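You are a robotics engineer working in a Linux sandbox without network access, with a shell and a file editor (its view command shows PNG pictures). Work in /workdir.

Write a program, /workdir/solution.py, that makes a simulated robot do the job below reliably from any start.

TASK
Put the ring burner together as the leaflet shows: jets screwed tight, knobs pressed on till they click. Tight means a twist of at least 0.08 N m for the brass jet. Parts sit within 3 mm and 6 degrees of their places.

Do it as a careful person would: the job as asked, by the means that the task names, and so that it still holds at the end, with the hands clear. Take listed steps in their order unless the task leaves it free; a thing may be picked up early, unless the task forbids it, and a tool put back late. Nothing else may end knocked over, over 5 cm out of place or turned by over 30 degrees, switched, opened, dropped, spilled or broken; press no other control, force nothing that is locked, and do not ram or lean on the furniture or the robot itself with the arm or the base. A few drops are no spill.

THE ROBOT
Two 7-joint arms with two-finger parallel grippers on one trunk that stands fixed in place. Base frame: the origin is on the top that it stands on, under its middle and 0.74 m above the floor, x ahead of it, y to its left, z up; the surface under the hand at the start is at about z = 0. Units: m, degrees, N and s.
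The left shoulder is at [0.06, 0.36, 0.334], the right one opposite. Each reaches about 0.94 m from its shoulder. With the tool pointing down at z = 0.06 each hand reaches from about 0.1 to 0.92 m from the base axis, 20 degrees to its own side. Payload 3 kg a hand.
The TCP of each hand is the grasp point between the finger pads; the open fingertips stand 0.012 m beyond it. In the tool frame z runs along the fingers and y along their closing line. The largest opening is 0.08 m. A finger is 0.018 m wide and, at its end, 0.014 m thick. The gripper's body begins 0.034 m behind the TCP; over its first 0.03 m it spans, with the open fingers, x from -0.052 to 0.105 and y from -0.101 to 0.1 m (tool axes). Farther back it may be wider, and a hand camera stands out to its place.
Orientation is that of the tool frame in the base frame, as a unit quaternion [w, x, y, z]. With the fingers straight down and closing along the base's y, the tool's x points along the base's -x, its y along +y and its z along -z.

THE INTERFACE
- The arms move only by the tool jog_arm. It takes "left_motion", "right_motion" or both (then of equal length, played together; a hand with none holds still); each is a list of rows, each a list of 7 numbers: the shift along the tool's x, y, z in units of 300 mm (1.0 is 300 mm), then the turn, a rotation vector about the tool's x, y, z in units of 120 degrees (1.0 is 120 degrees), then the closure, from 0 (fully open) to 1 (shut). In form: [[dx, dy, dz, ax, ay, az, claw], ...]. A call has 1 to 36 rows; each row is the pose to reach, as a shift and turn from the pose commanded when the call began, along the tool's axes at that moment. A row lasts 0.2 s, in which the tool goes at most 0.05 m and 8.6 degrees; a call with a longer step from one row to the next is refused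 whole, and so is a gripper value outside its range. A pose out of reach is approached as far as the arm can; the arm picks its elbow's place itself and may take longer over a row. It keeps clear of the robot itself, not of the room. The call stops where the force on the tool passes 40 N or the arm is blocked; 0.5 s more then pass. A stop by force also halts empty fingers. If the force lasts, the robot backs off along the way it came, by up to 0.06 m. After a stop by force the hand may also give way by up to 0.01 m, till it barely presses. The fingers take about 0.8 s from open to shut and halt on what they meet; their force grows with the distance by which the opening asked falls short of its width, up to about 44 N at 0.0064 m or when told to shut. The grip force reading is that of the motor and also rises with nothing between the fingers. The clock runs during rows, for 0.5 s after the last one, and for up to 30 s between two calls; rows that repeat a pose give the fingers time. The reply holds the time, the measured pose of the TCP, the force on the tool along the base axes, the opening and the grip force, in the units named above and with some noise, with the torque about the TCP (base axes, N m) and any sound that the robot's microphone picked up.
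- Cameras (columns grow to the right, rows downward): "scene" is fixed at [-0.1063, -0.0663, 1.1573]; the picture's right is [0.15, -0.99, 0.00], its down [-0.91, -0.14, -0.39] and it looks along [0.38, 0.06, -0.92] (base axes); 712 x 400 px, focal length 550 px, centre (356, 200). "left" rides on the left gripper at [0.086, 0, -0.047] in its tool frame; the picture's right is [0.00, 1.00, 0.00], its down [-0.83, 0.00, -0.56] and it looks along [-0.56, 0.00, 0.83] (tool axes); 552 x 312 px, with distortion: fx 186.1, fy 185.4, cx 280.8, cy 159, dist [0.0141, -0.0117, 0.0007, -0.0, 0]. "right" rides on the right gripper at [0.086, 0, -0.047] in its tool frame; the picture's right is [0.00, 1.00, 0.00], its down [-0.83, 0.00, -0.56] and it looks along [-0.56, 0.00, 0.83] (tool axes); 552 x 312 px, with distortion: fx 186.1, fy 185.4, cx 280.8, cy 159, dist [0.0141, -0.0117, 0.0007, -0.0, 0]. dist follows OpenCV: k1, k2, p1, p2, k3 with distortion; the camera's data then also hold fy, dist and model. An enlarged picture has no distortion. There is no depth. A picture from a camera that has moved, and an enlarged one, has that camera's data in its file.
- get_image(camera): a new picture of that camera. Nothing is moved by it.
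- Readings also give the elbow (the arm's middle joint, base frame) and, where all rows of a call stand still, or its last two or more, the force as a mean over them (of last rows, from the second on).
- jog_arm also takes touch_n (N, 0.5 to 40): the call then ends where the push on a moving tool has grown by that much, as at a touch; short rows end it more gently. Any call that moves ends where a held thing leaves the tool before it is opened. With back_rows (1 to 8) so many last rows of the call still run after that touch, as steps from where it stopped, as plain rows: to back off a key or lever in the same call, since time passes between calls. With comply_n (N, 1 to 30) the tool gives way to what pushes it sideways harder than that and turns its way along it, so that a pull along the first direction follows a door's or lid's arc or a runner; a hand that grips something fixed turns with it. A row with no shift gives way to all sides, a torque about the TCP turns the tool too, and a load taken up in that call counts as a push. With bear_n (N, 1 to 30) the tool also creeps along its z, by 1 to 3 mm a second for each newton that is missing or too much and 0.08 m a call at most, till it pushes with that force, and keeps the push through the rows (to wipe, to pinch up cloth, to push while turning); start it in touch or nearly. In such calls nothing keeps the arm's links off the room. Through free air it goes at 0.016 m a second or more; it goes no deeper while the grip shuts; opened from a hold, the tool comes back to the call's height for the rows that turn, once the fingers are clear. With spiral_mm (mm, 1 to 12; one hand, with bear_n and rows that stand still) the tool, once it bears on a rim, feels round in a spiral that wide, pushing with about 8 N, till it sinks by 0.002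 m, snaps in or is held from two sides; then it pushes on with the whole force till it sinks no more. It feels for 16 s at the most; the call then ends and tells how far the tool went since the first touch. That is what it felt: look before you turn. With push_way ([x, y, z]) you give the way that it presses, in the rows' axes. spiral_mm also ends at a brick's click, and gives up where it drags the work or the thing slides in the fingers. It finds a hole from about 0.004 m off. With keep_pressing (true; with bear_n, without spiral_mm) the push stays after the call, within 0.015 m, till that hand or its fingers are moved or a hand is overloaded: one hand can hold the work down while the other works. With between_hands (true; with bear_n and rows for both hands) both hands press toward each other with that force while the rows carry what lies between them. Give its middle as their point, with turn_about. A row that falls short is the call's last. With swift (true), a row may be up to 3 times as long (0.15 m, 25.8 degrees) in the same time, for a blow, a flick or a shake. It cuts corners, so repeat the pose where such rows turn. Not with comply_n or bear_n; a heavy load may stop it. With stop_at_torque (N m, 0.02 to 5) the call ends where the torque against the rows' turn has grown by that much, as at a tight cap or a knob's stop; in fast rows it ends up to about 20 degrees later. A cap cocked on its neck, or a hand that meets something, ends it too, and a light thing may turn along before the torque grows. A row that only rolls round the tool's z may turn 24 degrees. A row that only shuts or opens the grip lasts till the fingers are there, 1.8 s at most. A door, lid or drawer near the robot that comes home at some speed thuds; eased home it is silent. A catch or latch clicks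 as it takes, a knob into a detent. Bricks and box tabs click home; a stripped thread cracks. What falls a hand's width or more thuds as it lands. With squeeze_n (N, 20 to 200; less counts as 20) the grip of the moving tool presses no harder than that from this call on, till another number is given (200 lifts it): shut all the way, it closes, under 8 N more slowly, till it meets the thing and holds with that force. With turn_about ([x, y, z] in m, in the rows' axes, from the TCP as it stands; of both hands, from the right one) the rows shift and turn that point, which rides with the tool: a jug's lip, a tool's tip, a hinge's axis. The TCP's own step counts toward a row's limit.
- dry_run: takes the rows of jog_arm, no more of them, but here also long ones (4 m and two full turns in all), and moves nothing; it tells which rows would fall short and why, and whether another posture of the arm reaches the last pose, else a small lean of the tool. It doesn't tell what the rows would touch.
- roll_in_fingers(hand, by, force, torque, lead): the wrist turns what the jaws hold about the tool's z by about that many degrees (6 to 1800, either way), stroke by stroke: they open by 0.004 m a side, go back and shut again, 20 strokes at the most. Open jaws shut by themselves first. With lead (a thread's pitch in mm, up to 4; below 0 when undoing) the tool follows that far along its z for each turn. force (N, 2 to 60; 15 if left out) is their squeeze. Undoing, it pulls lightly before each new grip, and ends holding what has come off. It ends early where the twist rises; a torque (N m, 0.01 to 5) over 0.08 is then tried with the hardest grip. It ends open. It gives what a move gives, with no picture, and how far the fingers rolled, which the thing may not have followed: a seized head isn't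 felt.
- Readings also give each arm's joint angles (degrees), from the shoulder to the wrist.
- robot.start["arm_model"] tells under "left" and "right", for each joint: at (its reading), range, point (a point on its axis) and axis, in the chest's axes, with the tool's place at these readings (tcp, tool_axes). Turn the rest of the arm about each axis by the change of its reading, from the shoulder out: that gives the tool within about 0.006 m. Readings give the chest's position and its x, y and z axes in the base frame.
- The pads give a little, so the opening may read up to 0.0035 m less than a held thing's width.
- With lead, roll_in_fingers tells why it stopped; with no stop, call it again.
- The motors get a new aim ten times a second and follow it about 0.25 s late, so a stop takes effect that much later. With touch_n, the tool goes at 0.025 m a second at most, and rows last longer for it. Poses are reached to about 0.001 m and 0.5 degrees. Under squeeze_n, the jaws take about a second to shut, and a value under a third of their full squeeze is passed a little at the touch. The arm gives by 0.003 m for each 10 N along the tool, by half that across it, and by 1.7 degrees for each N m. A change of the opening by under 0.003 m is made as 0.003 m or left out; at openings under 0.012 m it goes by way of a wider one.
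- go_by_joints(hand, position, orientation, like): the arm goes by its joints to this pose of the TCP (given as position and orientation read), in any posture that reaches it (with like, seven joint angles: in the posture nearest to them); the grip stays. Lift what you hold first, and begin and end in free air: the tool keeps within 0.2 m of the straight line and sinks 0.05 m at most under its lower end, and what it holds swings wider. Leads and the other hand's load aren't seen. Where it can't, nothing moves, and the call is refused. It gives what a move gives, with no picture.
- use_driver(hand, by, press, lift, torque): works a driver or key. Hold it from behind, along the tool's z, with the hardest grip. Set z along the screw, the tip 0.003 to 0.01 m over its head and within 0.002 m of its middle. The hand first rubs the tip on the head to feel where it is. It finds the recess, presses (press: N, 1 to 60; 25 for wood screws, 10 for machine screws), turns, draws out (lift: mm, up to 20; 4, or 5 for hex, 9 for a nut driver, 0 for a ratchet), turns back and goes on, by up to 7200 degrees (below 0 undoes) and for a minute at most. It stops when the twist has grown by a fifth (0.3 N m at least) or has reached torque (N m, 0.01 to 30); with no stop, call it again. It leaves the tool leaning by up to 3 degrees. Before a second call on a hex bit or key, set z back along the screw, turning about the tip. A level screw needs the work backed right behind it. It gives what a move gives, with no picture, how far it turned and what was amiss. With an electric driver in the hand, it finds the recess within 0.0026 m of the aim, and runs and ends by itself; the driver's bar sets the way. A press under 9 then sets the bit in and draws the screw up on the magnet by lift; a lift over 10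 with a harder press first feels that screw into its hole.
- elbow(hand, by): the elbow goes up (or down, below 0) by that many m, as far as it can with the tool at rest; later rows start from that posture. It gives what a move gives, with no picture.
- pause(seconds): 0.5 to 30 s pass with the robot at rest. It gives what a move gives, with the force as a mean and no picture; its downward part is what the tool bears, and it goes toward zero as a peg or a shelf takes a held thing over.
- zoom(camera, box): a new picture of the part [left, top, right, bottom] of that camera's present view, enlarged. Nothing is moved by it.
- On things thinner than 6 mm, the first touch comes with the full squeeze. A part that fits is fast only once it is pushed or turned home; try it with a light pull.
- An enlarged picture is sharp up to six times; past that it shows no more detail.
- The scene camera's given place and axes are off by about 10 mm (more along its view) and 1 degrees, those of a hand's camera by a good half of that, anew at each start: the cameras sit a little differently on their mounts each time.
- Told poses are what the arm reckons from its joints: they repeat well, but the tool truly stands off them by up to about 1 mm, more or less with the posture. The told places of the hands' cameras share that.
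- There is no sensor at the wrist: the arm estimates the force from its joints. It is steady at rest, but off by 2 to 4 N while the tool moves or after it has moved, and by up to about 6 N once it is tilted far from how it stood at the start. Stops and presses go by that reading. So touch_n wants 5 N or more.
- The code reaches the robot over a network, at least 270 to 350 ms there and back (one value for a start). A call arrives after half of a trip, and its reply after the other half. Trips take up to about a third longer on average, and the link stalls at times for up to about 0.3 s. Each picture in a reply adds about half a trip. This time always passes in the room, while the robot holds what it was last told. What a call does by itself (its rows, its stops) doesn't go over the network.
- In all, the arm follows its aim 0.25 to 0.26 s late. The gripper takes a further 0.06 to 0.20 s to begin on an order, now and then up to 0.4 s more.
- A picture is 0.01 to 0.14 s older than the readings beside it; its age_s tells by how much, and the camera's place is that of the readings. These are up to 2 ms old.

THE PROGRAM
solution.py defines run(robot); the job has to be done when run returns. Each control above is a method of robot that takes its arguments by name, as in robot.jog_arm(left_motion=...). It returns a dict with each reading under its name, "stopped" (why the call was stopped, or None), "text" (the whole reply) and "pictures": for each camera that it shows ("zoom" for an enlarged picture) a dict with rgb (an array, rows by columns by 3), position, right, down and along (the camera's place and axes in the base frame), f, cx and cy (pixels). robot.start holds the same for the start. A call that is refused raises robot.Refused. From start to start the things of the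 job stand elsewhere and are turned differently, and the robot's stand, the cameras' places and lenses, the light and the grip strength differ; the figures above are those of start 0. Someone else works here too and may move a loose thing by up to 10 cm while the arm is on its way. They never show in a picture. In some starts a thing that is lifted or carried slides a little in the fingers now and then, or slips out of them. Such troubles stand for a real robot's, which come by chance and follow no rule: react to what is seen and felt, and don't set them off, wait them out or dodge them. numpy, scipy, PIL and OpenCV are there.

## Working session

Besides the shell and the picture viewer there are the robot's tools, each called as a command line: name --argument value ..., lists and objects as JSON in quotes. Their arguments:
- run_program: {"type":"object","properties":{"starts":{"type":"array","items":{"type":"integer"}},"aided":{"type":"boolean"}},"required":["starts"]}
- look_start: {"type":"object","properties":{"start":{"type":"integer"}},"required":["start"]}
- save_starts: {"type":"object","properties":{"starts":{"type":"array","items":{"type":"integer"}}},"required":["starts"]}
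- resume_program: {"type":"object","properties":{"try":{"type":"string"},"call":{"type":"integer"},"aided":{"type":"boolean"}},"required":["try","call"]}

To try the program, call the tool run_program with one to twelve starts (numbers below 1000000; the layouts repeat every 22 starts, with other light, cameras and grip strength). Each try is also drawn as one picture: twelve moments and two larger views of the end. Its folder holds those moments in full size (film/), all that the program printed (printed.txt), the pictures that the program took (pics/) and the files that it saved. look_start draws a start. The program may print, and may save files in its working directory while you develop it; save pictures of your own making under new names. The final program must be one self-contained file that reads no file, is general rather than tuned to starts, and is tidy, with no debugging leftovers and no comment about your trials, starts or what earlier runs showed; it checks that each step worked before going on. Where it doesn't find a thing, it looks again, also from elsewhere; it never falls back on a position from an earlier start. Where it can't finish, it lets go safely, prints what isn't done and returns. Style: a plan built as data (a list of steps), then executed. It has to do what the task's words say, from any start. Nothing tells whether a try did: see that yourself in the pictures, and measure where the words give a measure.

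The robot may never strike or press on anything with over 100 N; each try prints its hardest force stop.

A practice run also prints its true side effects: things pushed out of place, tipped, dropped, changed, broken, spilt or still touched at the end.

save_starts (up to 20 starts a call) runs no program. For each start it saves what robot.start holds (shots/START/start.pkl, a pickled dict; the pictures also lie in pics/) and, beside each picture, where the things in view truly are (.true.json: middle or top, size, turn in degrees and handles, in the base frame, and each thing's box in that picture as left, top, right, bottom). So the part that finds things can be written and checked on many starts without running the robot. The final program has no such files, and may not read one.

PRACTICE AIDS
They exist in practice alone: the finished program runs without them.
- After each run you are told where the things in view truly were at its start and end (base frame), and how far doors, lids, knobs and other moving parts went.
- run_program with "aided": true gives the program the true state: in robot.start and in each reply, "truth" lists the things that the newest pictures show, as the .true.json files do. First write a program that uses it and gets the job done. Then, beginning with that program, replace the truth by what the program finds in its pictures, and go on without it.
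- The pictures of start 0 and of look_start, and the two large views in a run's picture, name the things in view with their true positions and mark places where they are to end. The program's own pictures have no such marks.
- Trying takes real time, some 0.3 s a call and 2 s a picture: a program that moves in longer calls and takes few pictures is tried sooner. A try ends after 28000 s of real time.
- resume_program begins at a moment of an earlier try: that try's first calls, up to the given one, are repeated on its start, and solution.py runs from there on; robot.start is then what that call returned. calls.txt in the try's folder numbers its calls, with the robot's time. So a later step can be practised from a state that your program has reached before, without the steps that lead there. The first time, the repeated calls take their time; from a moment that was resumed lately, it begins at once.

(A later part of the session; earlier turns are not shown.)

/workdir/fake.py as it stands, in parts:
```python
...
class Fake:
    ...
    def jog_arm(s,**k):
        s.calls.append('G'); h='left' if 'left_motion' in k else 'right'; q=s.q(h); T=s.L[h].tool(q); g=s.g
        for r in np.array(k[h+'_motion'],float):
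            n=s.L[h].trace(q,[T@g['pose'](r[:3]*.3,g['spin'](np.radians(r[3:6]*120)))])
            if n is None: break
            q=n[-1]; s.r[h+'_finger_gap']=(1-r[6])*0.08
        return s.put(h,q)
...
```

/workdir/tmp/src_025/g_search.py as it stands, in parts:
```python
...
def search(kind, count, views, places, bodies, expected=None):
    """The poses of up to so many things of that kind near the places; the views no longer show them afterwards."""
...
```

```bash
cd /workdir; for s in 99 82; do echo == $s; n=$(grep -n "stops so far" runs/025_start$s/log.txt | head -1 | cut -d: -f1); sed -n "$((n-12)),$((n+8))p" runs/025_start$s/log.txt | cut -c1-330 | sed 's/  */ /g'; done
```

```text
== 99
 618 1499.5 > taking
 618 1499.5 = plan left cost 24.2 final (168.5 -250.8 24.2) tilt -15 gap 80 q [-55, 37, -24, 112, -1, 34, 92]
 618 1499.5 < cpu taking 26
 619 1529.7 . jog_ l 6 (176.2 -267.4 184.1) t15 F [1, -1, 0] g38.9 
 620 1531.1 . jog_ l 1 (176.4 -267.5 184.1) t15 F [1, -1, 0] g79.6 
 621 1532.5 . go_b l (162.0 -252.4 184.5) t15 F [1, 0, 0] g79.6 q52,25,27,112,5,45,-92 off0 
 622 1534.9 . jog_ l 8 (161.6 -252.3 78.6) t15 F [1, 0, 1] g79.6 
 622 1534.9 > spot
 623 1534.9 = spot (169.4 -272.0 0.3) t0.3 
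 623 1534.9 > grasp
 624 1538.4 . jog_ l 1 (161.7 -252.3 78.8) t15 F [1, 0, 1] g79.6 
 626 1541.9 . jog_ l 11 {'touch_n': 10} (168.6 -250.6 24.1) t15 F [0, -1, 3] g79.6 
 627 1543.4 . jog_ l 1 (168.8 -250.5 25.3) t15 F [2, 0, 3] g33.5 stopped in row 1 (left hand): the force on the tool passed its limit at 98 N (the readings are from after the stop); the commanded pose is now the measured one stops so far: 1, the hardest at 98 N stopped in row 1 (left hand): the force on the tool passed its l
 628 1545.5 . jog_ l 6 (169.5 -250.7 59.6) t15 F [0, 0, 3] g29.9 stops so far: 1, the hardest at 98 N
 629 1547.8 . jog_ l 7 (169.6 -250.8 194.5) t15 F [1, -1, 1] g29.9 stops so far: 1, the hardest at 98 N
 629 1547.8 > bring right knob
 629 1547.8 > set_down
 629 1547.8 > measure_held
 630 1547.8 = held (0.4 0.7 25.0) [-11.6 1. -56.1] 
 631 1554.8 . go_b l (322.3 -70.6 195.0) t12 F [2, -2, 0] g29.9 q22,3,34,139,16,33,-76 off3 stops so far: 1, the hardest at 98 N
 632 1562.1 . jog_ l 28 {'touch_n': 12} (322.0 -70.9 64.7) t12 F [0, 0, 0] g29.9 stops so far: 1, the hardest at 98 N
== 82
 752 1764.4 > spot
 753 1764.4 = spot (163.5 -271.1 0.8) t0.1 
 753 1764.4 > taking
 753 1764.4 = plan left cost 20.2 final (164.3 -268.2 25.7) tilt -30 gap 44 q [-47, 37, -30, 129, 0, -7, 37]
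 754 1774.3 . jog_ l 6 (166.7 -272.7 185.5) t30 F [0, 0, -1] g44.0 
 755 1776.8 . go_b l (172.0 -241.7 185.3) t30 F [-1, -1, 0] g44.0 q34,23,44,132,3,5,-35 off1 
 756 1779.4 . jog_ l 9 (171.6 -242.0 73.5) t30 F [-1, 0, 1] g44.0 
 756 1779.4 > spot
 757 1779.4 = spot (163.1 -270.7 0.8) t0.7 
 757 1779.4 > grasp
 758 1782.0 . jog_ l 1 (170.7 -240.4 73.5) t31 F [-2, 0, 0] g44.0 
 760 1785.4 . jog_ l 11 {'touch_n': 10} (163.5 -267.6 26.0) t31 F [-1, 0, 1] g44.0 
 761 1786.5 . jog_ l 1 (163.4 -268.0 27.4) t31 F [-1, 2, 3] g29.8 stopped in row 1 (left hand): the force on the tool passed its limit at 80 N (the readings are from after the stop); the commanded pose is now the measured one stops so far: 1, the hardest at 80 N stopped in row 1 (left hand): the force on the tool passed its 
 762 1788.6 . jog_ l 6 (163.7 -267.4 61.9) t31 F [-1, 0, -1] g29.8 stops so far: 1, the hardest at 80 N
 763 1790.8 . jog_ l 7 (163.1 -266.6 195.9) t31 F [-1, 0, 0] g29.8 stops so far: 1, the hardest at 80 N
 763 1790.8 > bring left knob
 763 1790.8 > set_down
 763 1790.8 > measure_held
 764 1790.8 = held (8.7 -0.6 24.8) [-26.6 1.5 -50.7] 
 765 1799.0 . go_b l (301.9 28.4 196.8) t28 F [-2, -1, 0] g29.8 q-67,31,108,159,-4,25,-74 off4 stops so far: 1, the hardest at 80 N
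 766 1806.3 . jog_ l 28 {'touch_n': 12} (302.1 28.1 66.5) t28 F [-1, 0, 1] g29.8 stops so far: 1, the hardest at 80 N
```

```bash
cd /workdir && for f in runs/01[89]_*/log.txt runs/02*/log.txt; do grep -H -B0 "passed its limit" $f | sed -E 's/runs.(0..)_start([0-9]+).log.txt/\1:\2/; s/stopped in row ([0-9]+).*limit at ([0-9]+) N.*/ROW \1 \2N/; s/  +/ /g' | cut -c1-130; done
```

```text
018:29: 662 1425.6 . jog_ l 11 (238.2 -169.3 71.6) t13 F [-2, 2, 3] g31.5 ROW 9 41N
018:32: 772 1688.3 . jog_ l 10 (236.3 -201.4 61.5) t2 F [3, -1, 4] g31.4 ROW 4 41N
019:36: 705 1604.5 . jog_ l 10 (236.6 -269.4 63.1) t15 F [-3, 3, 3] g30.9 ROW 10 43N
019:42: 736 1666.2 . jog_ l 10 (235.9 -69.3 66.2) t13 F [-1, -1, -1] g31.0 ROW 7 42N
023:74: 612 1377.2 . jog_ r 4 (459.8 -56.7 177.0) t27 F [4, 3, 8] g10.0 ROW 2 54N
023:74: 612 1377.2 ! the right arm did not arrive (ROW 2 54N
023:74: 612 1377.2 ! the right arm did not arrive (ROW 2 54N
--
023:74: 616 1385.5 . jog_ r 6 (459.9 -55.4 190.5) t47 F [3, 3, 7] g10.0 ROW 6 57N
023:74: 616 1385.5 ! the right arm did not arrive (ROW 6 57N
023:74: 616 1385.5 ! the right arm did not arrive (ROW 6 57N
025:82: 761 1786.5 . jog_ l 1 (163.4 -268.0 27.4) t31 F [-1, 2, 3] g29.8 ROW 1 80N
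025:99: 627 1543.4 . jog_ l 1 (168.8 -250.5 25.3) t15 F [2, 0, 3] g33.5 ROW 1 98N
```

```bash
cd /workdir && sed -n 624,628p runs/025_start99/calls.txt; grep -c REFUSED runs/025_start99/log.txt; cat > solution.py <<'E'
import numpy as np
def run(robot):
    def show(r): print(np.round(np.array(r['left_position'])*1000,1),r['left_finger_gap'],r['left_contact_force'],r['left_gripper_force'],r['stopped'],r['time'])
    show(robot.start)
    show(robot.jog_arm(left_motion=[[0,0,0,0,0,0,1.0]]))
E
```

```text
624 1545.5 s jog_arm
625 1547.8 s jog_arm
626 1548.2 s zoom
627 1554.8 s go_by_joints
628 1562.1 s jog_arm
4
```

resume_program --try "025_start99" --call 622 --aided true

```text
start 99: the program ran to its end; ended at 1533 s after 1 calls; force stops 0; side effects: bn knob1 is still touched; picture: runs/026_start99/film.png
truly, at the start (base frame, m): burner frame middle [0.362, -0.235, 0.041], turned -90.0 degrees; mixing tube middle [0.296, 0.108, 0.042], turned -174.0 degrees; copper air collar middle [0.144, 0.144, 0.009], turned -165.0 degrees; mixing tube middle [0.213, 0.149, 0.042], turned -140.0 degrees; copper air collar middle [0.161, -0.092, 0.009], turned -16.0 degrees; mixing tube middle [0.229, 0.044, 0.042], turned -138.0 degrees; copper air collar middle [0.13, 0.056, 0.009], turned 90.0 degrees; burner ring middle [0.481, 0.181, 0.019], turned 73.0 degrees; centre burner cup middle [0.236, -0.062, 0.019], turned 6.0 degrees; brass flame ring middle [0.47, -0.616, 0.018], turned -40.0 degrees; brass flame cap middle [0.49, -0.045, 0.019], turned -90.0 degrees; pan support middle [0.27, -0.5, 0.056], turned 0.0 degrees; pan support middle [0.27, -0.548, 0.056], turned 0.0 degrees; pan support middle [0.27, -0.596, 0.056], turned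 0.0 degrees; pan support middle [0.27, -0.644, 0.056], turned 0.0 degrees; brass jet middle [0.39, -0.42, 0.022], turned -90.0 degrees
truly, at the end (base frame, m): burner frame middle [0.362, -0.235, 0.041], turned -90.0 degrees; copper air collar middle [0.38, -0.235, 0.043], turned 134.0 degrees; burner ring middle [0.381, -0.236, 0.094], turned 90.0 degrees; centre burner cup middle [0.38, -0.236, 0.094], turned 5.0 degrees; brass flame ring middle [0.381, -0.236, 0.105], turned 50.0 degrees; brass flame cap middle [0.381, -0.236, 0.106], turned -105.0 degrees; pan support middle [0.445, -0.3, 0.091], turned -45.0 degrees; pan support middle [0.445, -0.17, 0.091], turned 45.0 degrees; pan support middle [0.315, -0.17, 0.091], turned 135.0 degrees; pan support middle [0.316, -0.299, 0.091], turned -135.0 degrees; brass jet middle [0.38, -0.235, 0.05], turned 20.0 degrees; brass jet middle [0.38, -0.303, 0.05], turned -54.0 degrees; white work board middle [0.36, -0.235, 0.016], turned -90.0 degrees
[ 168.4 -250.9   24.2] 0.0799 [-0.6, 0.2, 0.6] 0.0 None 1531.0
[ 168.6 -251.    25.1] 0.031 [1.8, -2.3, 2.5] 30.1 None 1533.0
```

```bash
cd /workdir && ls runs | tail -3 && diff -r src tmp/src_025 && echo "src == src_025"
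cat > solution.py <<'E'
import numpy as np,re
from scipy.spatial.transform import Rotation
def run(robot):
    r=robot.start; p0=np.array(r['left_position'])
    def go(r,dz,dy,claw):
        w,*v=r['left_orientation']; R=Rotation.from_quat([*v,w]).as_matrix()
        d=R.T@(p0+[0,0,dz*1e-3]-np.array(r['left_position']))
        return robot.jog_arm(left_motion=[[*map(float,d/0.3),0,0,0,claw]])
    for mode in 'fast','steps','fast','steps':
        out=[]
        for dz in (0,-0.5,-1,-1.5,-2,-2.5,-3,0.5):
            r=go(r,dz,0,0.0); z=r['left_position'][2]
            rows=[[0]*6+[1.0]] if mode=='fast' else [[0]*6+[1-g/80] for g in (44,40.8,37.6,34.4,31.2,28,24.8)]+[[0]*6+[1.0]]
            t=r['time']; r=robot.jog_arm(left_motion=rows); m=re.search(r'limit at (\d+)',r['stopped'] or '')
            out.append(f"z{z*1e3:.1f} up{(r['left_position'][2]-z)*1e3:.1f} g{r['left_finger_gap']*1e3:.1f} {m[1]+'N' if m else '-'} {r['time']-t:.1f}s")
            r=robot.jog_arm(left_motion=[[0]*7])
        print(mode,' | '.join(out))
E
```

```text
025_start96
025_start99
026_start99
src == src_025
```

resume_program --try "025_start99" --call 622 --aided true

```text
start 99: the program ran to its end; ended at 1692 s after 96 calls; force stops 0; side effects: none; picture: runs/027_start99/film.png
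truly, at the start (base frame, m): burner frame middle [0.362, -0.235, 0.041], turned -90.0 degrees; mixing tube middle [0.296, 0.108, 0.042], turned -174.0 degrees; copper air collar middle [0.144, 0.144, 0.009], turned -165.0 degrees; mixing tube middle [0.213, 0.149, 0.042], turned -140.0 degrees; copper air collar middle [0.161, -0.092, 0.009], turned -16.0 degrees; mixing tube middle [0.229, 0.044, 0.042], turned -138.0 degrees; copper air collar middle [0.13, 0.056, 0.009], turned 90.0 degrees; burner ring middle [0.481, 0.181, 0.019], turned 73.0 degrees; centre burner cup middle [0.236, -0.062, 0.019], turned 6.0 degrees; brass flame ring middle [0.47, -0.616, 0.018], turned -40.0 degrees; brass flame cap middle [0.49, -0.045, 0.019], turned -90.0 degrees; pan support middle [0.27, -0.5, 0.056], turned 0.0 degrees; pan support middle [0.27, -0.548, 0.056], turned 0.0 degrees; pan support middle [0.27, -0.596, 0.056], turned 0.0 degrees; pan support middle [0.27, -0.644, 0.056], turned 0.0 degrees; brass jet middle [0.39, -0.42, 0.022], turned -90.0 degrees
truly, at the end (base frame, m): burner frame middle [0.362, -0.235, 0.041], turned -90.0 degrees; copper air collar middle [0.38, -0.235, 0.043], turned 134.0 degrees; burner ring middle [0.381, -0.236, 0.094], turned 90.0 degrees; centre burner cup middle [0.38, -0.236, 0.094], turned 5.0 degrees; brass flame ring middle [0.381, -0.236, 0.105], turned 50.0 degrees; brass flame cap middle [0.381, -0.236, 0.106], turned -105.0 degrees; pan support middle [0.445, -0.3, 0.091], turned -45.0 degrees; pan support middle [0.445, -0.17, 0.091], turned 45.0 degrees; pan support middle [0.315, -0.17, 0.091], turned 135.0 degrees; pan support middle [0.316, -0.299, 0.091], turned -135.0 degrees; red valve knob middle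 [0.172, -0.457, 0.011], turned -23.0 degrees; red valve knob middle [0.16, -0.253, 0.011], turned -146.0 degrees; white work board middle [0.36, -0.235, 0.016], turned -90.0 degrees
fast z24.5 up0.5 g31.3 - 1.8s | z23.6 up0.0 g32.4 - 1.3s | z23.4 up-0.4 g32.4 - 1.6s | z23.0 up-0.1 g32.4 - 1.6s | z22.6 up-0.1 g32.4 - 1.6s | z21.7 up0.0 g32.4 - 1.8s | z21.5 up-0.1 g32.4 - 2.2s | z24.5 up0.5 g31.0 - 1.7s
steps z24.1 up0.7 g31.0 - 3.1s | z24.4 up0.4 g31.0 - 2.9s | z22.8 up-0.1 g32.0 - 2.8s | z22.7 up-0.1 g32.0 - 3.1s | z22.5 up-0.1 g32.0 - 3.0s | z22.4 up-0.3 g32.0 - 3.0s | z20.9 up0.0 g32.0 - 2.8s | z24.3 up1.3 g30.2 - 3.0s
fast z24.4 up0.2 g31.0 - 1.6s | z22.9 up0.0 g31.7 - 1.7s | z23.9 up0.0 g31.0 - 1.6s | z22.7 up-0.3 g31.0 - 1.7s | z22.4 up-0.1 g31.0 - 2.1s | z22.3 up-0.2 g31.0 - 1.8s | z20.8 up0.0 g31.0 - 1.6s | z24.8 up-0.1 g30.6 - 1.7s
steps z24.6 up-0.2 g30.6 - 3.1s | z24.4 up0.0 g30.6 - 3.4s | z23.1 up-0.1 g31.0 - 3.3s | z22.9 up-0.2 g31.0 - 3.1s | z22.8 up-0.2 g31.0 - 3.0s | z21.4 up0.0 g31.0 - 3.0s | z21.3 up-0.1 g31.0 - 3.0s | z24.7 up-0.3 g30.6 - 3.1s
```

```bash
cd /workdir; ls; wc -l src/*; diff -r src tmp/src_025 && echo same
```

```text
data
dev.py
ed.py
exp1.py
exp16.py
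exp2.py
exp3.py
exp4.py
exp5.py
exp6.py
fake.py
hook.py
kin.py
lg
mk.py
mkr.py
mon.sh
pics
plan.sh
runs
sec
shots
solution.py
src
start0
tmp
vdev.py
vw
xl.py
   296 src/a_geometry.py
    59 src/b_shapes.py
   122 src/c_kinematics.py
   289 src/d_vision.py
   150 src/e_arm.py
   266 src/f_room.py
   166 src/g_search.py
   312 src/h_moves.py
   513 src/i_job.py
   109 src/j_plan.py
  2282 total
same
# NOTES (dev only)
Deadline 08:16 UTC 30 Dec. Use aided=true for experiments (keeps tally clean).
## context 5
Knob click is reported as "heard: snap" (20-30 N); "pop" = pulled off (never pull a snapped knob: lifts the frame). After bear_n the commanded pose stays deep (0.35 mm/N): unload first.
follow_frame/make_sure_of_frame handle a shifted frame. Run 018 = first full aided no-cache run, starts 22..32.
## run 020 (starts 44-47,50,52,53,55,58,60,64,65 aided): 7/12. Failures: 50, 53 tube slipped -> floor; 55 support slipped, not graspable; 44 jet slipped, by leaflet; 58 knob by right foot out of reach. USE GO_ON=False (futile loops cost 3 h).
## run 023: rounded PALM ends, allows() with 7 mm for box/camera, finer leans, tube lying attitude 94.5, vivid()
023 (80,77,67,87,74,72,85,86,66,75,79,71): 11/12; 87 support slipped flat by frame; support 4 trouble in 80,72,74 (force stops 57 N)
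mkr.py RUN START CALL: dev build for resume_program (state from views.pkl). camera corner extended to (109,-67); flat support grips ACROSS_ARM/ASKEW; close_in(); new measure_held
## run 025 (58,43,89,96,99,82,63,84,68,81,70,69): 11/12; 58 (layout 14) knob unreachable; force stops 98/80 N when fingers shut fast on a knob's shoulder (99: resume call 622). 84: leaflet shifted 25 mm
```

```bash
cd /workdir; cat src/i_job.py
```

```text
# ---------------------------------------------------------------- doing the job

ATTEMPTS, SEARCHES = 16, 3
# A part within so many mm of a seat goes first, since a fitted one would be in the hand's way.
CROWDING = 100
# Camera points for each arm, round by round, from which the whole table is looked over.
SURVEYS = [([(0.31, y, 0.38) for y in (0.48, 0.24, 0.0)], [(0.31, y, 0.38) for y in (-0.64, -0.42, -0.2)]),
           ([(0.42, y, 0.36) for y in (0.56, 0.34, 0.12)], [(0.42, y, 0.36) for y in (-0.54, -0.32, -0.1)]),
           ([(0.24, y, 0.36) for y in (0.6, 0.1, -0.14)], [(0.24, y, 0.36) for y in (-0.6, -0.1, 0.14)])]
# Camera points in the frame's axes (mm) from which each camera is calibrated, and what they must take in.
CALIBRATION_EYES = [(-170, 0, 190), (-60, -130, 190), (-60, 130, 190), (60, 0, 210), (-60, 0, 230)]
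CALIBRATION_SIGHTS = [(0, -85, 30), (0, 85, 30), (-155, -45, 40), (-155, 45, 40), (15, 0, 30)]


class Job:
    def __init__(self, robot, plan):
        self.room, self.plan = Room(robot), {step.name: step for step in plan}
        self.done = {}
        self.surveys = itertools.cycle(SURVEYS)
        self.latest = None

    def seat(self, step):
        return self.room.frame @ step.seat

    def planner(self, kind, *left_out):
        """A planner for the next step that needs a part of that kind."""
        step = next(step for step in self.plan.values() if step.kind is kind and step.name not in self.done)
        return Planner(self.room, kind, self.seat(step), self.room.bodies(*left_out))

    # ------------------------------------------------------------ looking

    def sweep(self, arm, eyes):
        views = []
        for eye in eyes:
            try:
                self.room.station(arm, np.array(eye), [(x, eye[1] + y, 0) for x in (0.09, 0.6) for y in (-0.2, 0.2)])
            except Setback as setback:
                print(f"A view is left out: {setback}.")
                continue
            views += [arm.look([(x + a, eye[1] + y + b, BOARD_TOP) for a in (-0.14, 0.14) for b in (-0.12, 0.12)], 0)
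                      for x in (0.21, 0.47) for y in (-0.1, 0.1)]
        return views

    def calibrate_cameras(self):
        frames, sights = [], apply(self.room.frame, np.array(CALIBRATION_SIGHTS) * MM)
        for arm in self.room.arms[::-1]:
            views = []
            for eye in CALIBRATION_EYES:
                self.room.station(arm, apply(self.room.frame, np.array(eye) * MM), sights)
                views.append(arm.look(sights, 0))
            frames.append(calibrate(arm, views, self.room.frame))
        self.room.board = self.room.frame = blend(*frames, [0.5])[0]

    def explain_known(self, views, *sought):
        """Takes all that is known out of the views, but for the sought things."""
        room = self.room
        for view in views:
            spared = np.any([view.covered(thing.kind.shape, thing.T) for thing in sought], axis=0)
            view.explain(LEAFLET, room.board @ ABOVE_ITS_FOOT, list(view.colours), spared)
            for shape, T in view.hand:
                view.explain(shape, T, list(view.colours))
            vivid = view.vivid()
            for shape, T in room.fixtures[1:]:
                view.explain(shape, T, ["grey", "black"], spared | vivid)
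            view.explain(BOARD, room.board, (), vivid)
            view.explain(FRAME, room.frame, ["black"])
            view.explain(FITTINGS, room.frame, ["brass"])
        for thing in room.things:
            if thing.T is not None and thing not in sought:
                explain(views, thing.kind, thing.T)

    def follow_frame(self, views):
        """Finds a frame that has been shifted, with all that is fitted to it; tells whether it had been."""
        room, views = self.room, showing(views, FRAME, self.room.frame)[:6]
        starts = [shifted(room.frame @ mm(R=turn(Z, yaw)), (*step, 0))
                  for yaw in range(-20, 21, 4) for step in 50 * MM * square(2) if np.hypot(*step) < 0.12]
        slid = sorted((slide(FRAME, T, views, 27 * MM) for T in starts if views), key=lambda pair: -pair[1])
        options = [(max(1.25 * agreement(FRAME, room.frame, views)[0], 0.15), room.frame)]
        for T in [room.frame] + [T for T, _ in slid[:4]]:
            T = fit(FRAME, T, views, certainty((5, 5, 0.01), (0.01, 0.01, 3)), reaches=(6, 4, 2.5, 1.5, 0.9, 0.5))[0]
            options.append((agreement(FRAME, T, views)[0], T))
        T = max(options, key=lambda option: option[0])[1]
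        if close(T, room.frame, 2.5, 0.8):
            return False
        for thing in self.done.values():
            thing.T = T @ inverse(room.frame) @ thing.T
        room.frame = T
        return True

    def take_stock(self):
        """Looks over the table until the frame and all parts that aren't fitted yet are found."""
        room, views = self.room, []
        missing = Counter(step.kind for step in self.plan.values() if step.name not in self.done)
        for survey in itertools.islice(self.surveys, len(SURVEYS)):
            fresh = [view for arm, eyes in zip(room.arms, survey) for view in self.sweep(arm, eyes)]
            if room.frame is None:
                room.board = room.frame = find_frame(fresh)
                if room.frame is None:
                    continue
                self.calibrate_cameras()
            elif not views:
                self.follow_frame(fresh)
            if not views:
                room.things = list(self.done.values())
            self.explain_known(fresh)
            views += fresh
            for kind in filter(missing.get, KINDS.values()):
                for T in search(kind, missing[kind], views, apply(room.board, TABLE)[:, :2], room.bodies()):
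                    room.things.append(Thing(kind, T))
                    missing[kind] -= 1
                    if self.racked(room.things[-1]) and not self.done:
                        room.holders.append(holder_under(T))
            if not any(missing.values()):
                return

    @staticmethod
    def racked(thing):
        """Whether the part stands in a holder or a socket."""
        return thing.kind.shape is SUPPORT and thing.T[2, 2] > 0.95

    def find(self, arm, thing, border, reach):
        """Looks for a loose part within so many cells of where it was; tells whether it is there."""
        view = arm.look(apply(thing.T, thing.kind.shape.creases[0]), border * MM)
        shape, bodies = thing.kind.shape, self.room.bodies(thing)
        if self.racked(thing):
            T = fit(shape, thing.T, [view], certainty((1, 1, 0.5), (0.4, 0.4, 1)), bodies)[0]
            if agreement(shape, T, [view], bodies, thing.kind.colour)[0] > 0.3:
                thing.T, holder = T, holder_under(T)
                self.room.holders = [holder if close(old, holder, 15, 180) else old for old in self.room.holders]
                return True
        self.explain_known([view], thing)
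        places = apply(thing.T, shape.middle)[:2] + CELL * square(reach)
        for thing.T in search(thing.kind, 1, [view], places, bodies, thing.T):
            return True
        return False

    def spot(self, arm, thing):
        """Finds a loose part afresh: from where the hand is, else from higher up."""
        if self.find(arm, thing, 12, 1) or self.find(arm, thing, 90, 5):
            return
        ground = thing.T[:3, 3] * (1, 1, 0)
        for aside in (-0.05, 0, 0.3), (0.05, 0.06, 0.28), (0.14, -0.05, 0.28):
            with suppress(Setback):
                self.room.station(arm, ground + aside, ground + np.c_[0.13 * square(1), np.zeros(9)])
                if self.find(arm, thing, 120, 6):
                    return
        thing.T = None
        raise Setback(f"the {thing.kind.name} is not where it was")

    def measure_held(self, arm):
        """Finds how the held part sits in the fingers; it counts as unmoved unless the picture says otherwise."""
        shape, expected, axes = arm.held.kind.shape, arm.T @ arm.held_at, arm.T[:3, :3]
        views = [arm.look(apply(expected, shape.creases[0]), 22 * MM)]
        T = fit(shape, expected, views, certainty((0.6, 0.6, 0.5), 1, axes), reaches=(2, 1.2, 0.7, 0.4))[0]
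        share, usual, _ = agreement(shape, T, views)
        options = [(max(1.2 * share, 0.15), T)]
        for belief, slides, swings, prior, reaches in [
                (1.12, (4, 8, 12, 16, 20), (0,), certainty((0.6, 0.6, 2), 1), (3,)),
                (1.05, (0,), (-28, -20, -12, -6, 6, 12, 20, 28), certainty((1, 0.6, 1), (1, 3, 1), axes), (3,)),
                (1.0, (0, 6), (0, -15, 15), certainty((3, 0.6, 3), (2, 6, 1), axes), (5, 3))]:
            for slid, swung in itertools.product(slides, swings):
                start = shifted(turned(expected, turn(axes[:, 1], swung), arm.T[:3, 3]), -slid * MM * Z)
                T = fit(shape, start, views, prior, reaches=(*reaches, 2, 1.2, 0.7, 0.4))[0]
                share, count, _ = agreement(shape, T, views)
                options.append((belief * share * (count / max(usual, 1)) ** 0.3, T))
        arm.held_at = inverse(arm.T) @ max(options, key=lambda option: option[0])[1]

    def make_sure_of_frame(self, arm):
        """Looks at the whole frame from higher up, and comes back unless it has been shifted."""
        here = arm.aim
        self.room.rise(arm)
        if self.follow_frame([arm.look(apply(self.room.frame, FRAME.creases[0][::20]), 60 * MM)]):
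            raise Setback("the frame has been shifted")
        arm.glide(here, 15 * MM)

    def measure_seat(self, arm, step):
        """Finds the step's seat from close by."""
        room, seat = self.room, self.seat(step)
        views = [arm.look(apply(seat, step.kind.shape.creases[0]), border * MM) for border in (15, 90)]
        load = [(arm.held.kind.shape, arm.T @ arm.held_at)] if arm.held else []
        for play in 1, 0.1:
            frame = fit(FRAME, room.frame, views, certainty((1, 1, play), 0.15 * play), room.bodies(FRAME) + load)[0]
            if abs((frame @ step.seat)[2, 3] - seat[2, 3]) < 2 * MM:
                break
        if agreement(FRAME, frame, views[1:], room.bodies(FRAME) + load)[0] < 0.3:
            self.make_sure_of_frame(arm)
        shifts = []
        for name in filter(self.done.get, step.mates):
            mate, due = self.done[name], frame @ self.plan[name].seat
            T = fit(mate.kind.shape, pose(due[:3, 3], mate.T[:3, :3]), views, certainty((1, 1, 0.3), 0.2),
                    room.bodies(mate) + load)[0]
            shifts.append(T[:3, 3] - due[:3, 3])
        return shifted(pose((frame @ step.seat)[:3, 3], seat[:3, :3]), np.mean(shifts, axis=0) / 2 if shifts else 0)

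    # ------------------------------------------------------------ handling

    def loose(self, kind=None):
        return [thing for thing in self.room.things
                if kind in (None, thing.kind) and not thing.fitted and thing.T is not None]

    def taking(self, things):
        """The best move that takes one of the things on its way to a seat, and that thing."""
        for way in Planner.direct, Planner.indirect:
            options = [(way(self.planner(thing.kind, thing), thing.T), thing) for thing in things]
            if any(move for move, _ in options):
                return min(options, key=lambda option: option[0].cost if option[0] else np.inf)
        return None, None

    def in_the_way(self, things):
        """A loose part that can be taken, and without which one of the things could."""
        for thing in things:
            others = sorted(self.loose(), key=lambda other: clearance(apply(thing.T, thing.kind.shape.skin()),
                                                                      [(other.kind.shape, other.T)]))
            for other in [other for other in others if other not in things][:3]:
                planner = self.planner(thing.kind, thing, other)
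                if (planner.direct(thing.T) or planner.indirect(thing.T)) and self.taking([other])[0]:
                    return other
        return None

    def choose(self, step):
        """The part to take next for the step, and the move that takes it."""
        if any(thing.T is None for thing in self.room.things) or not self.loose(step.kind):
            self.take_stock()
        things = self.loose(step.kind)
        if not things:
            raise Loss(f"no {step.kind.name} was found")
        things = [thing for thing in things if self.off_seat(step, thing.T)[0] < 25] or things
        crowding = [thing for thing in things if self.off_seat(step, thing.T)[0] < CROWDING]
        move, thing = self.taking(crowding)
        if move is None:
            move, thing = self.taking([thing for thing in things if thing not in crowding])
        if move is None and (other := self.in_the_way(things)):
            move, thing = self.taking([other])
        if move is None:
            things[0].T = None
            self.room.shunned.clear()
            raise Cramp(f"the fingers can't get at a {step.kind.name}")
        return move, thing

    def off_seat(self, step, T):
        """How many mm a part at T is beside its seat and over it."""
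        way = (T[:3, 3] - self.seat(step)[:3, 3]) / MM
        return np.hypot(*way[:2]), way[2]

    def approach(self, move):
        self.latest = move
        if not close(move.arm.T, move.hover, 15, 12):
            self.room.travel(move.arm, move.q, None if move.arm.held else move.gap)

    def followed(self, move, thing, before):
        """The move taken along with a part that is seen close to where it was thought to be, or None."""
        middle = apply(before, thing.kind.shape.middle)
        R = swing(before[:3, 2], thing.T[:3, 2]) if thing.kind.turns == ALL_ROUND else thing.T[:3, :3] @ before[:3, :3].T
        final = shifted(turned(move.final, R, middle), apply(thing.T, thing.kind.shape.middle) - middle)
        margins = eased(PICK_SEEN, self.room.daring)
        clear = np.isfinite(hand_costs(final[None], move.gap, self.room.bodies(thing), margins=margins)[0])
        return nudged(move, final) if clear and self.room.allows(final) else None

    def pick(self, step):
        """Closes a hand on the handiest part for the step, and gives its arm."""
        move, thing = self.choose(step)
        for _ in range(6):
            before = thing.T
            self.approach(move)
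            self.spot(move.arm, thing)
            if followed := self.followed(move, thing, before):
                self.approach(followed)
                self.grasp(followed, thing)
                return move.arm
            move = self.taking([thing])[0]
            if move is None:
                raise Cramp(f"the fingers can't get at that {thing.kind.name}")
        raise Setback(f"the {thing.kind.name} is not seen the same way twice")

    def grasp(self, move, thing):
        arm = move.arm
        if abs(arm.gap - move.gap) > 2 * MM:
            arm.set_gap(move.gap)
        arm.glide(move.hover)
        if not arm.can_reach(move.final):
            raise Shortfall(f"the {arm.name} arm can't reach the {thing.kind.name}")
        arrived = arm.creep(move.final) or arm.creep(move.final) or close(arm.T, move.final, 3 + self.room.daring, 4)
        if arrived:
            arm.set_gap(0)
        excess = np.clip(move.gap - move.width - 7 * MM, 2.5 * MM, 8 * MM)
        if not arrived or not move.width - 5 * MM < arm.gap < move.width + excess:
            arm.set_gap(move.gap)
            arm.glide(move.hover, 10 * MM)
            raise Setback(f"the fingers did not get round the {thing.kind.name}")
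        miss = apply(inverse(move.final), arm.T[:3, 3]) * (1, 0, 1)
        arm.held, arm.held_at, arm.held_width = thing, shifted(move.held_at, -miss), move.width
        thing.T = None

    def lift(self, arm):
        arm.glide(shifted(arm.aim, 35 * MM * Z), 10 * MM)
        self.room.rise(arm)

    def let_go(self, arm, gap):
        """Opens the fingers and draws the hand back."""
        thing, arm.held = arm.held, None
        thing.T = arm.T @ arm.held_at
        arm.set_gap(gap)
        clear = shifted(arm.T, -22 * MM * arm.T[:3, 2])
        arm.jog(between(arm.aim, clear, 6 * MM))
        with suppress(Shortfall):
            arm.glide(shifted(clear, max(40, thing.kind.entry - thing.kind.stop + 10) * MM * Z), 15 * MM)

    def set_down(self, arm, anyhow=True):
        """Puts the held part on a free spot, upright if it can, and looks how it has come to rest."""
        thing, skin = arm.held, arm.held.kind.shape.skin()
        self.measure_held(arm)
        move, aim = self.planner(thing.kind).parking(arm, anyhow)
        if move is None:
            raise Setback(f"there is no place to set the {thing.kind.name} down")
        self.approach(move)
        floor = apply(move.final @ move.held_at, skin)[:, 2].min()
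        self.measure_held(arm)
        final = shifted(move.final, (floor - apply(move.final @ arm.held_at, skin)[:, 2].min()) * Z)
        if arm.creep(shifted(final, 3 * MM * Z)):
            arm.creep(shifted(final, -0.3 * MM * Z), MM)
        self.let_go(arm, move.gap)
        thing.T = come_to_rest(thing.kind, thing.T, aim)
        self.spot(arm, thing)

    def seating(self, arm):
        return self.planner(arm.held.kind).seating(arm, arm.q, arm.held_at, arm.held_width, SEAT_HELD)

    def bring(self, arm, step):
        """Carries the held part to just over its seat; gives the move that seats it, or None where none does."""
        move = self.seating(arm)
        for _ in range(4):
            if move is None:
                return None
            self.approach(move)
            self.measure_held(arm)
            move = nudged(move, move.final @ move.held_at @ inverse(arm.held_at))
            if move and np.isfinite(seating_costs(step.kind, move.final[None], move.gap, self.room.bodies(), SEAT_SEEN)[0]):
                correction = self.measure_seat(arm, step)[:3, 3] - self.seat(step)[:3, 3]
                move = move._replace(final=shifted(move.final, correction))
                arm.close_in(shifted(move.hover, correction), 30 * MM)
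                if not arm.can_reach(move.final):
                    raise Shortfall(f"the {arm.name} arm can't reach the seat of the {step.name}")
                above = shifted(move.final, (step.kind.entry + 3) * MM * Z)
                arm.close_in(above, 8 * MM)
                arm.trim(above)
                return move
            move = self.seating(arm)
        raise Setback(f"the {step.kind.name} does not keep still in the fingers")

    # ------------------------------------------------------------ fastening

    @staticmethod
    def short_of(arm, move):
        return (arm.T[2, 3] - move.final[2, 3]) / MM

    def lower(self, arm, step, move, depth):
        """Lowers the held part until it rests at most so many mm over its seat, feeling for the way in if need be."""
        for options in {}, {}, {"spiral_mm": 3}, {"spiral_mm": 5}:
            arm.bear(10, 1 if options else 1.2 + max(self.short_of(arm, move), 0) / 12, **options)
            if self.short_of(arm, move) <= depth:
                return
        raise Setback(f"the {step.name} stays {self.short_of(arm, move):.0f} mm over its seat")

    def set_in(self, arm, step, move):
        self.lower(arm, step, move, step.kind.stop + 2)
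        self.let_go(arm, move.gap)

    def slip_over(self, arm, step, move):
        end = shifted(move.final, step.kind.stop * MM * Z)
        arm.creep(shifted(move.final, (step.kind.entry - 12) * MM * Z), 2 * MM)
        if self.short_of(arm, move) > step.kind.entry - 10 or not arm.creep(end):
            self.lower(arm, step, move, step.kind.stop + 8)
        self.let_go(arm, move.gap)

    def screw(self, arm, step, move):
        self.lower(arm, step, move, 6.8)
        thing, tight = arm.held, False
        thing.T, arm.held = self.room.frame @ step.seat, None
        for _ in range(3):
            if not tight:
                reply = arm.call("roll_in_fingers", hand=arm.name, by=1800, force=15, torque=0.12, lead=1.0)
                tight = "rose to the torque" in reply["text"]
        arm.held = thing
        self.let_go(arm, max(arm.gap, move.gap))
        if not tight:
            raise Setback(f"the {step.name} did not come tight")

    def press(self, arm, step, move):
        """Presses harder and harder until the part clicks, yielding to what pushes the hand sideways."""
        thing, yielded = arm.held, np.zeros(3)
        self.lower(arm, step, move, 7.5)
        for force in 20, 30, 30:
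            if not thing.clicked:
                aside = SIDEWAYS_GIVE * arm.force * (1, 1, 0)
                arm.bear(force, 2, aside)
                yielded += aside
        if not thing.clicked:
            arm.jog(between(arm.aim, shifted(arm.aim, -5 * MM * Z), 0.5 * MM))
        arm.bear(6, 2, -yielded)
        self.let_go(arm, move.gap)
        if not thing.clicked:
            raise Setback(f"the {step.name} did not click")

    def sits(self, step, thing, seat, views):
        """Whether the views show the part on its seat; it counts as seated unless it clearly looks otherwise."""
        shape, bodies = step.kind.shape, self.room.bodies(thing)
        seated = pose(seat[:3, 3], swing(thing.T[:3, 2], seat[:3, 2]) @ thing.T[:3, :3])
        T = fit(shape, seated, views, certainty((0.5, 0.5, 0.2), (0.5, 0.5, 2)), bodies)[0]
        options = [(1.3 * agreement(shape, T, views, bodies)[0], T)]
        for height in np.arange(0, step.kind.entry + 4, 5):
            T = fit(shape, shifted(seated, height * MM * Z), views, certainty((0.7, 0.7, 3), 3), bodies)[0]
            options.append((agreement(shape, T, views, bodies)[0], T))
        share, thing.T = max(options, key=lambda option: option[0])
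        miss = (thing.T[:3, 3] - seat[:3, 3]) / MM
        return share > 0.28 and np.hypot(*miss[:2]) < 4.5 and miss[2] < 2.8 and angle(thing.T[:3, 2], Z) < 5

    def check(self, arm, step, thing):
        """Looks whether the part sits on its seat, in doubt also from elsewhere."""
        seat, views = self.measure_seat(arm, step), []
        points = apply(seat, step.kind.shape.creases[0])
        for aside in None, (-0.13, 0, 0.17), (0, -0.13 * np.sign(seat[1, 3]), 0.17):
            if aside:
                self.room.station(arm, seat[:3, 3] + aside, points[::20])
            views.append(arm.look(points, 15 * MM))
            if self.sits(step, thing, seat, views[-2:]):
                thing.fitted, self.done[step.name] = True, thing
                return
        raise Setback(f"the {step.name} does not sit right")

    # ------------------------------------------------------------ one step

    def holding(self):
        return next((arm for arm in self.room.arms if arm.held), None)

    def begun(self, arm, step):
        """The move that goes on with a part which was taken where it already sits in its mates, or None."""
        T = arm.T @ arm.held_at
        beside, over = self.off_seat(step, T)
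        if arm.held.kind is step.kind and beside < 5 and over < step.kind.entry and angle(T[:3, 2], Z) < 5:
            return self.latest._replace(final=shifted(arm.T, -over * MM * Z))
        return None

    def fit_part(self, step):
        for _ in range(6):
            arm, move = self.holding(), None
            if arm is None:
                arm = self.pick(step)
                if not (move := self.begun(arm, step)):
                    self.lift(arm)
            thing = arm.held
            if thing.kind is step.kind and (move := move or self.bring(arm, step)):
                step.fasten(self, arm, step, move)
                return self.check(arm, step, thing)
            self.set_down(arm)
        raise Setback(f"the {step.kind.name} can't be got into a grip that seats it")

    def shun(self, setback):
        """Makes the latest move less welcome, and tight grips more so where no other is left."""
        if isinstance(setback, Cramp):
            self.room.daring = min(self.room.daring + 1.5, 3)
        if self.latest:
            self.room.shunned.append((self.latest, FELL_SHORT if isinstance(setback, Shortfall) else WENT_WRONG))
        self.latest = None

    def lay_off(self, arm):
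        """Lowers whatever is between the fingers until it touches, and lets it go."""
        arm.held = None
        arm.creep(shifted(arm.T, -arm.T[2, 3] * Z), 10 * MM)
        arm.set_gap(arm.gap + 12 * MM)
        arm.creep(shifted(arm.T, 80 * MM * Z))

    def free_fingers(self):
        """Lays off a part that has slipped and that the fingers have caught again in some unknown way."""
        for arm in self.room.arms:
            if arm.closure == 1 and not arm.held:
                arm.set_gap(0)
                if arm.gap > 3 * MM:
                    self.lay_off(arm)

    def carry_out(self, step):
        self.room.shunned, self.room.daring, losses = [], 0, 0
        for attempt in range(ATTEMPTS):
            try:
                self.free_fingers()
                if arm := self.holding():
                    self.room.rise(arm)
                    if attempt % 3 == 2:
                        self.set_down(arm, anyhow=False)
                    else:
                        self.measure_held(arm)
                self.fit_part(step)
                return print(f"The {step.name} is in place.")
            except Setback as setback:
                print(f"The {step.name} needs another go: {setback}.")
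                self.shun(setback)
                if (losses := losses + isinstance(setback, Loss)) == SEARCHES:
                    break
        raise Setback(f"the {step.name} could not be fitted")

    def withdraw(self):
        """Puts down whatever is still held and takes the hands up."""
        for put_down in self.set_down, self.set_down, self.set_down, self.lay_off:
            try:
                self.free_fingers()
                for arm in self.room.arms:
                    if arm.held:
                        self.room.rise(arm)
                        put_down(arm)
                    self.room.rise(arm)
                return
            except Setback as setback:
                print(f"Withdrawing needs another go: {setback}.")
                self.shun(setback)
```

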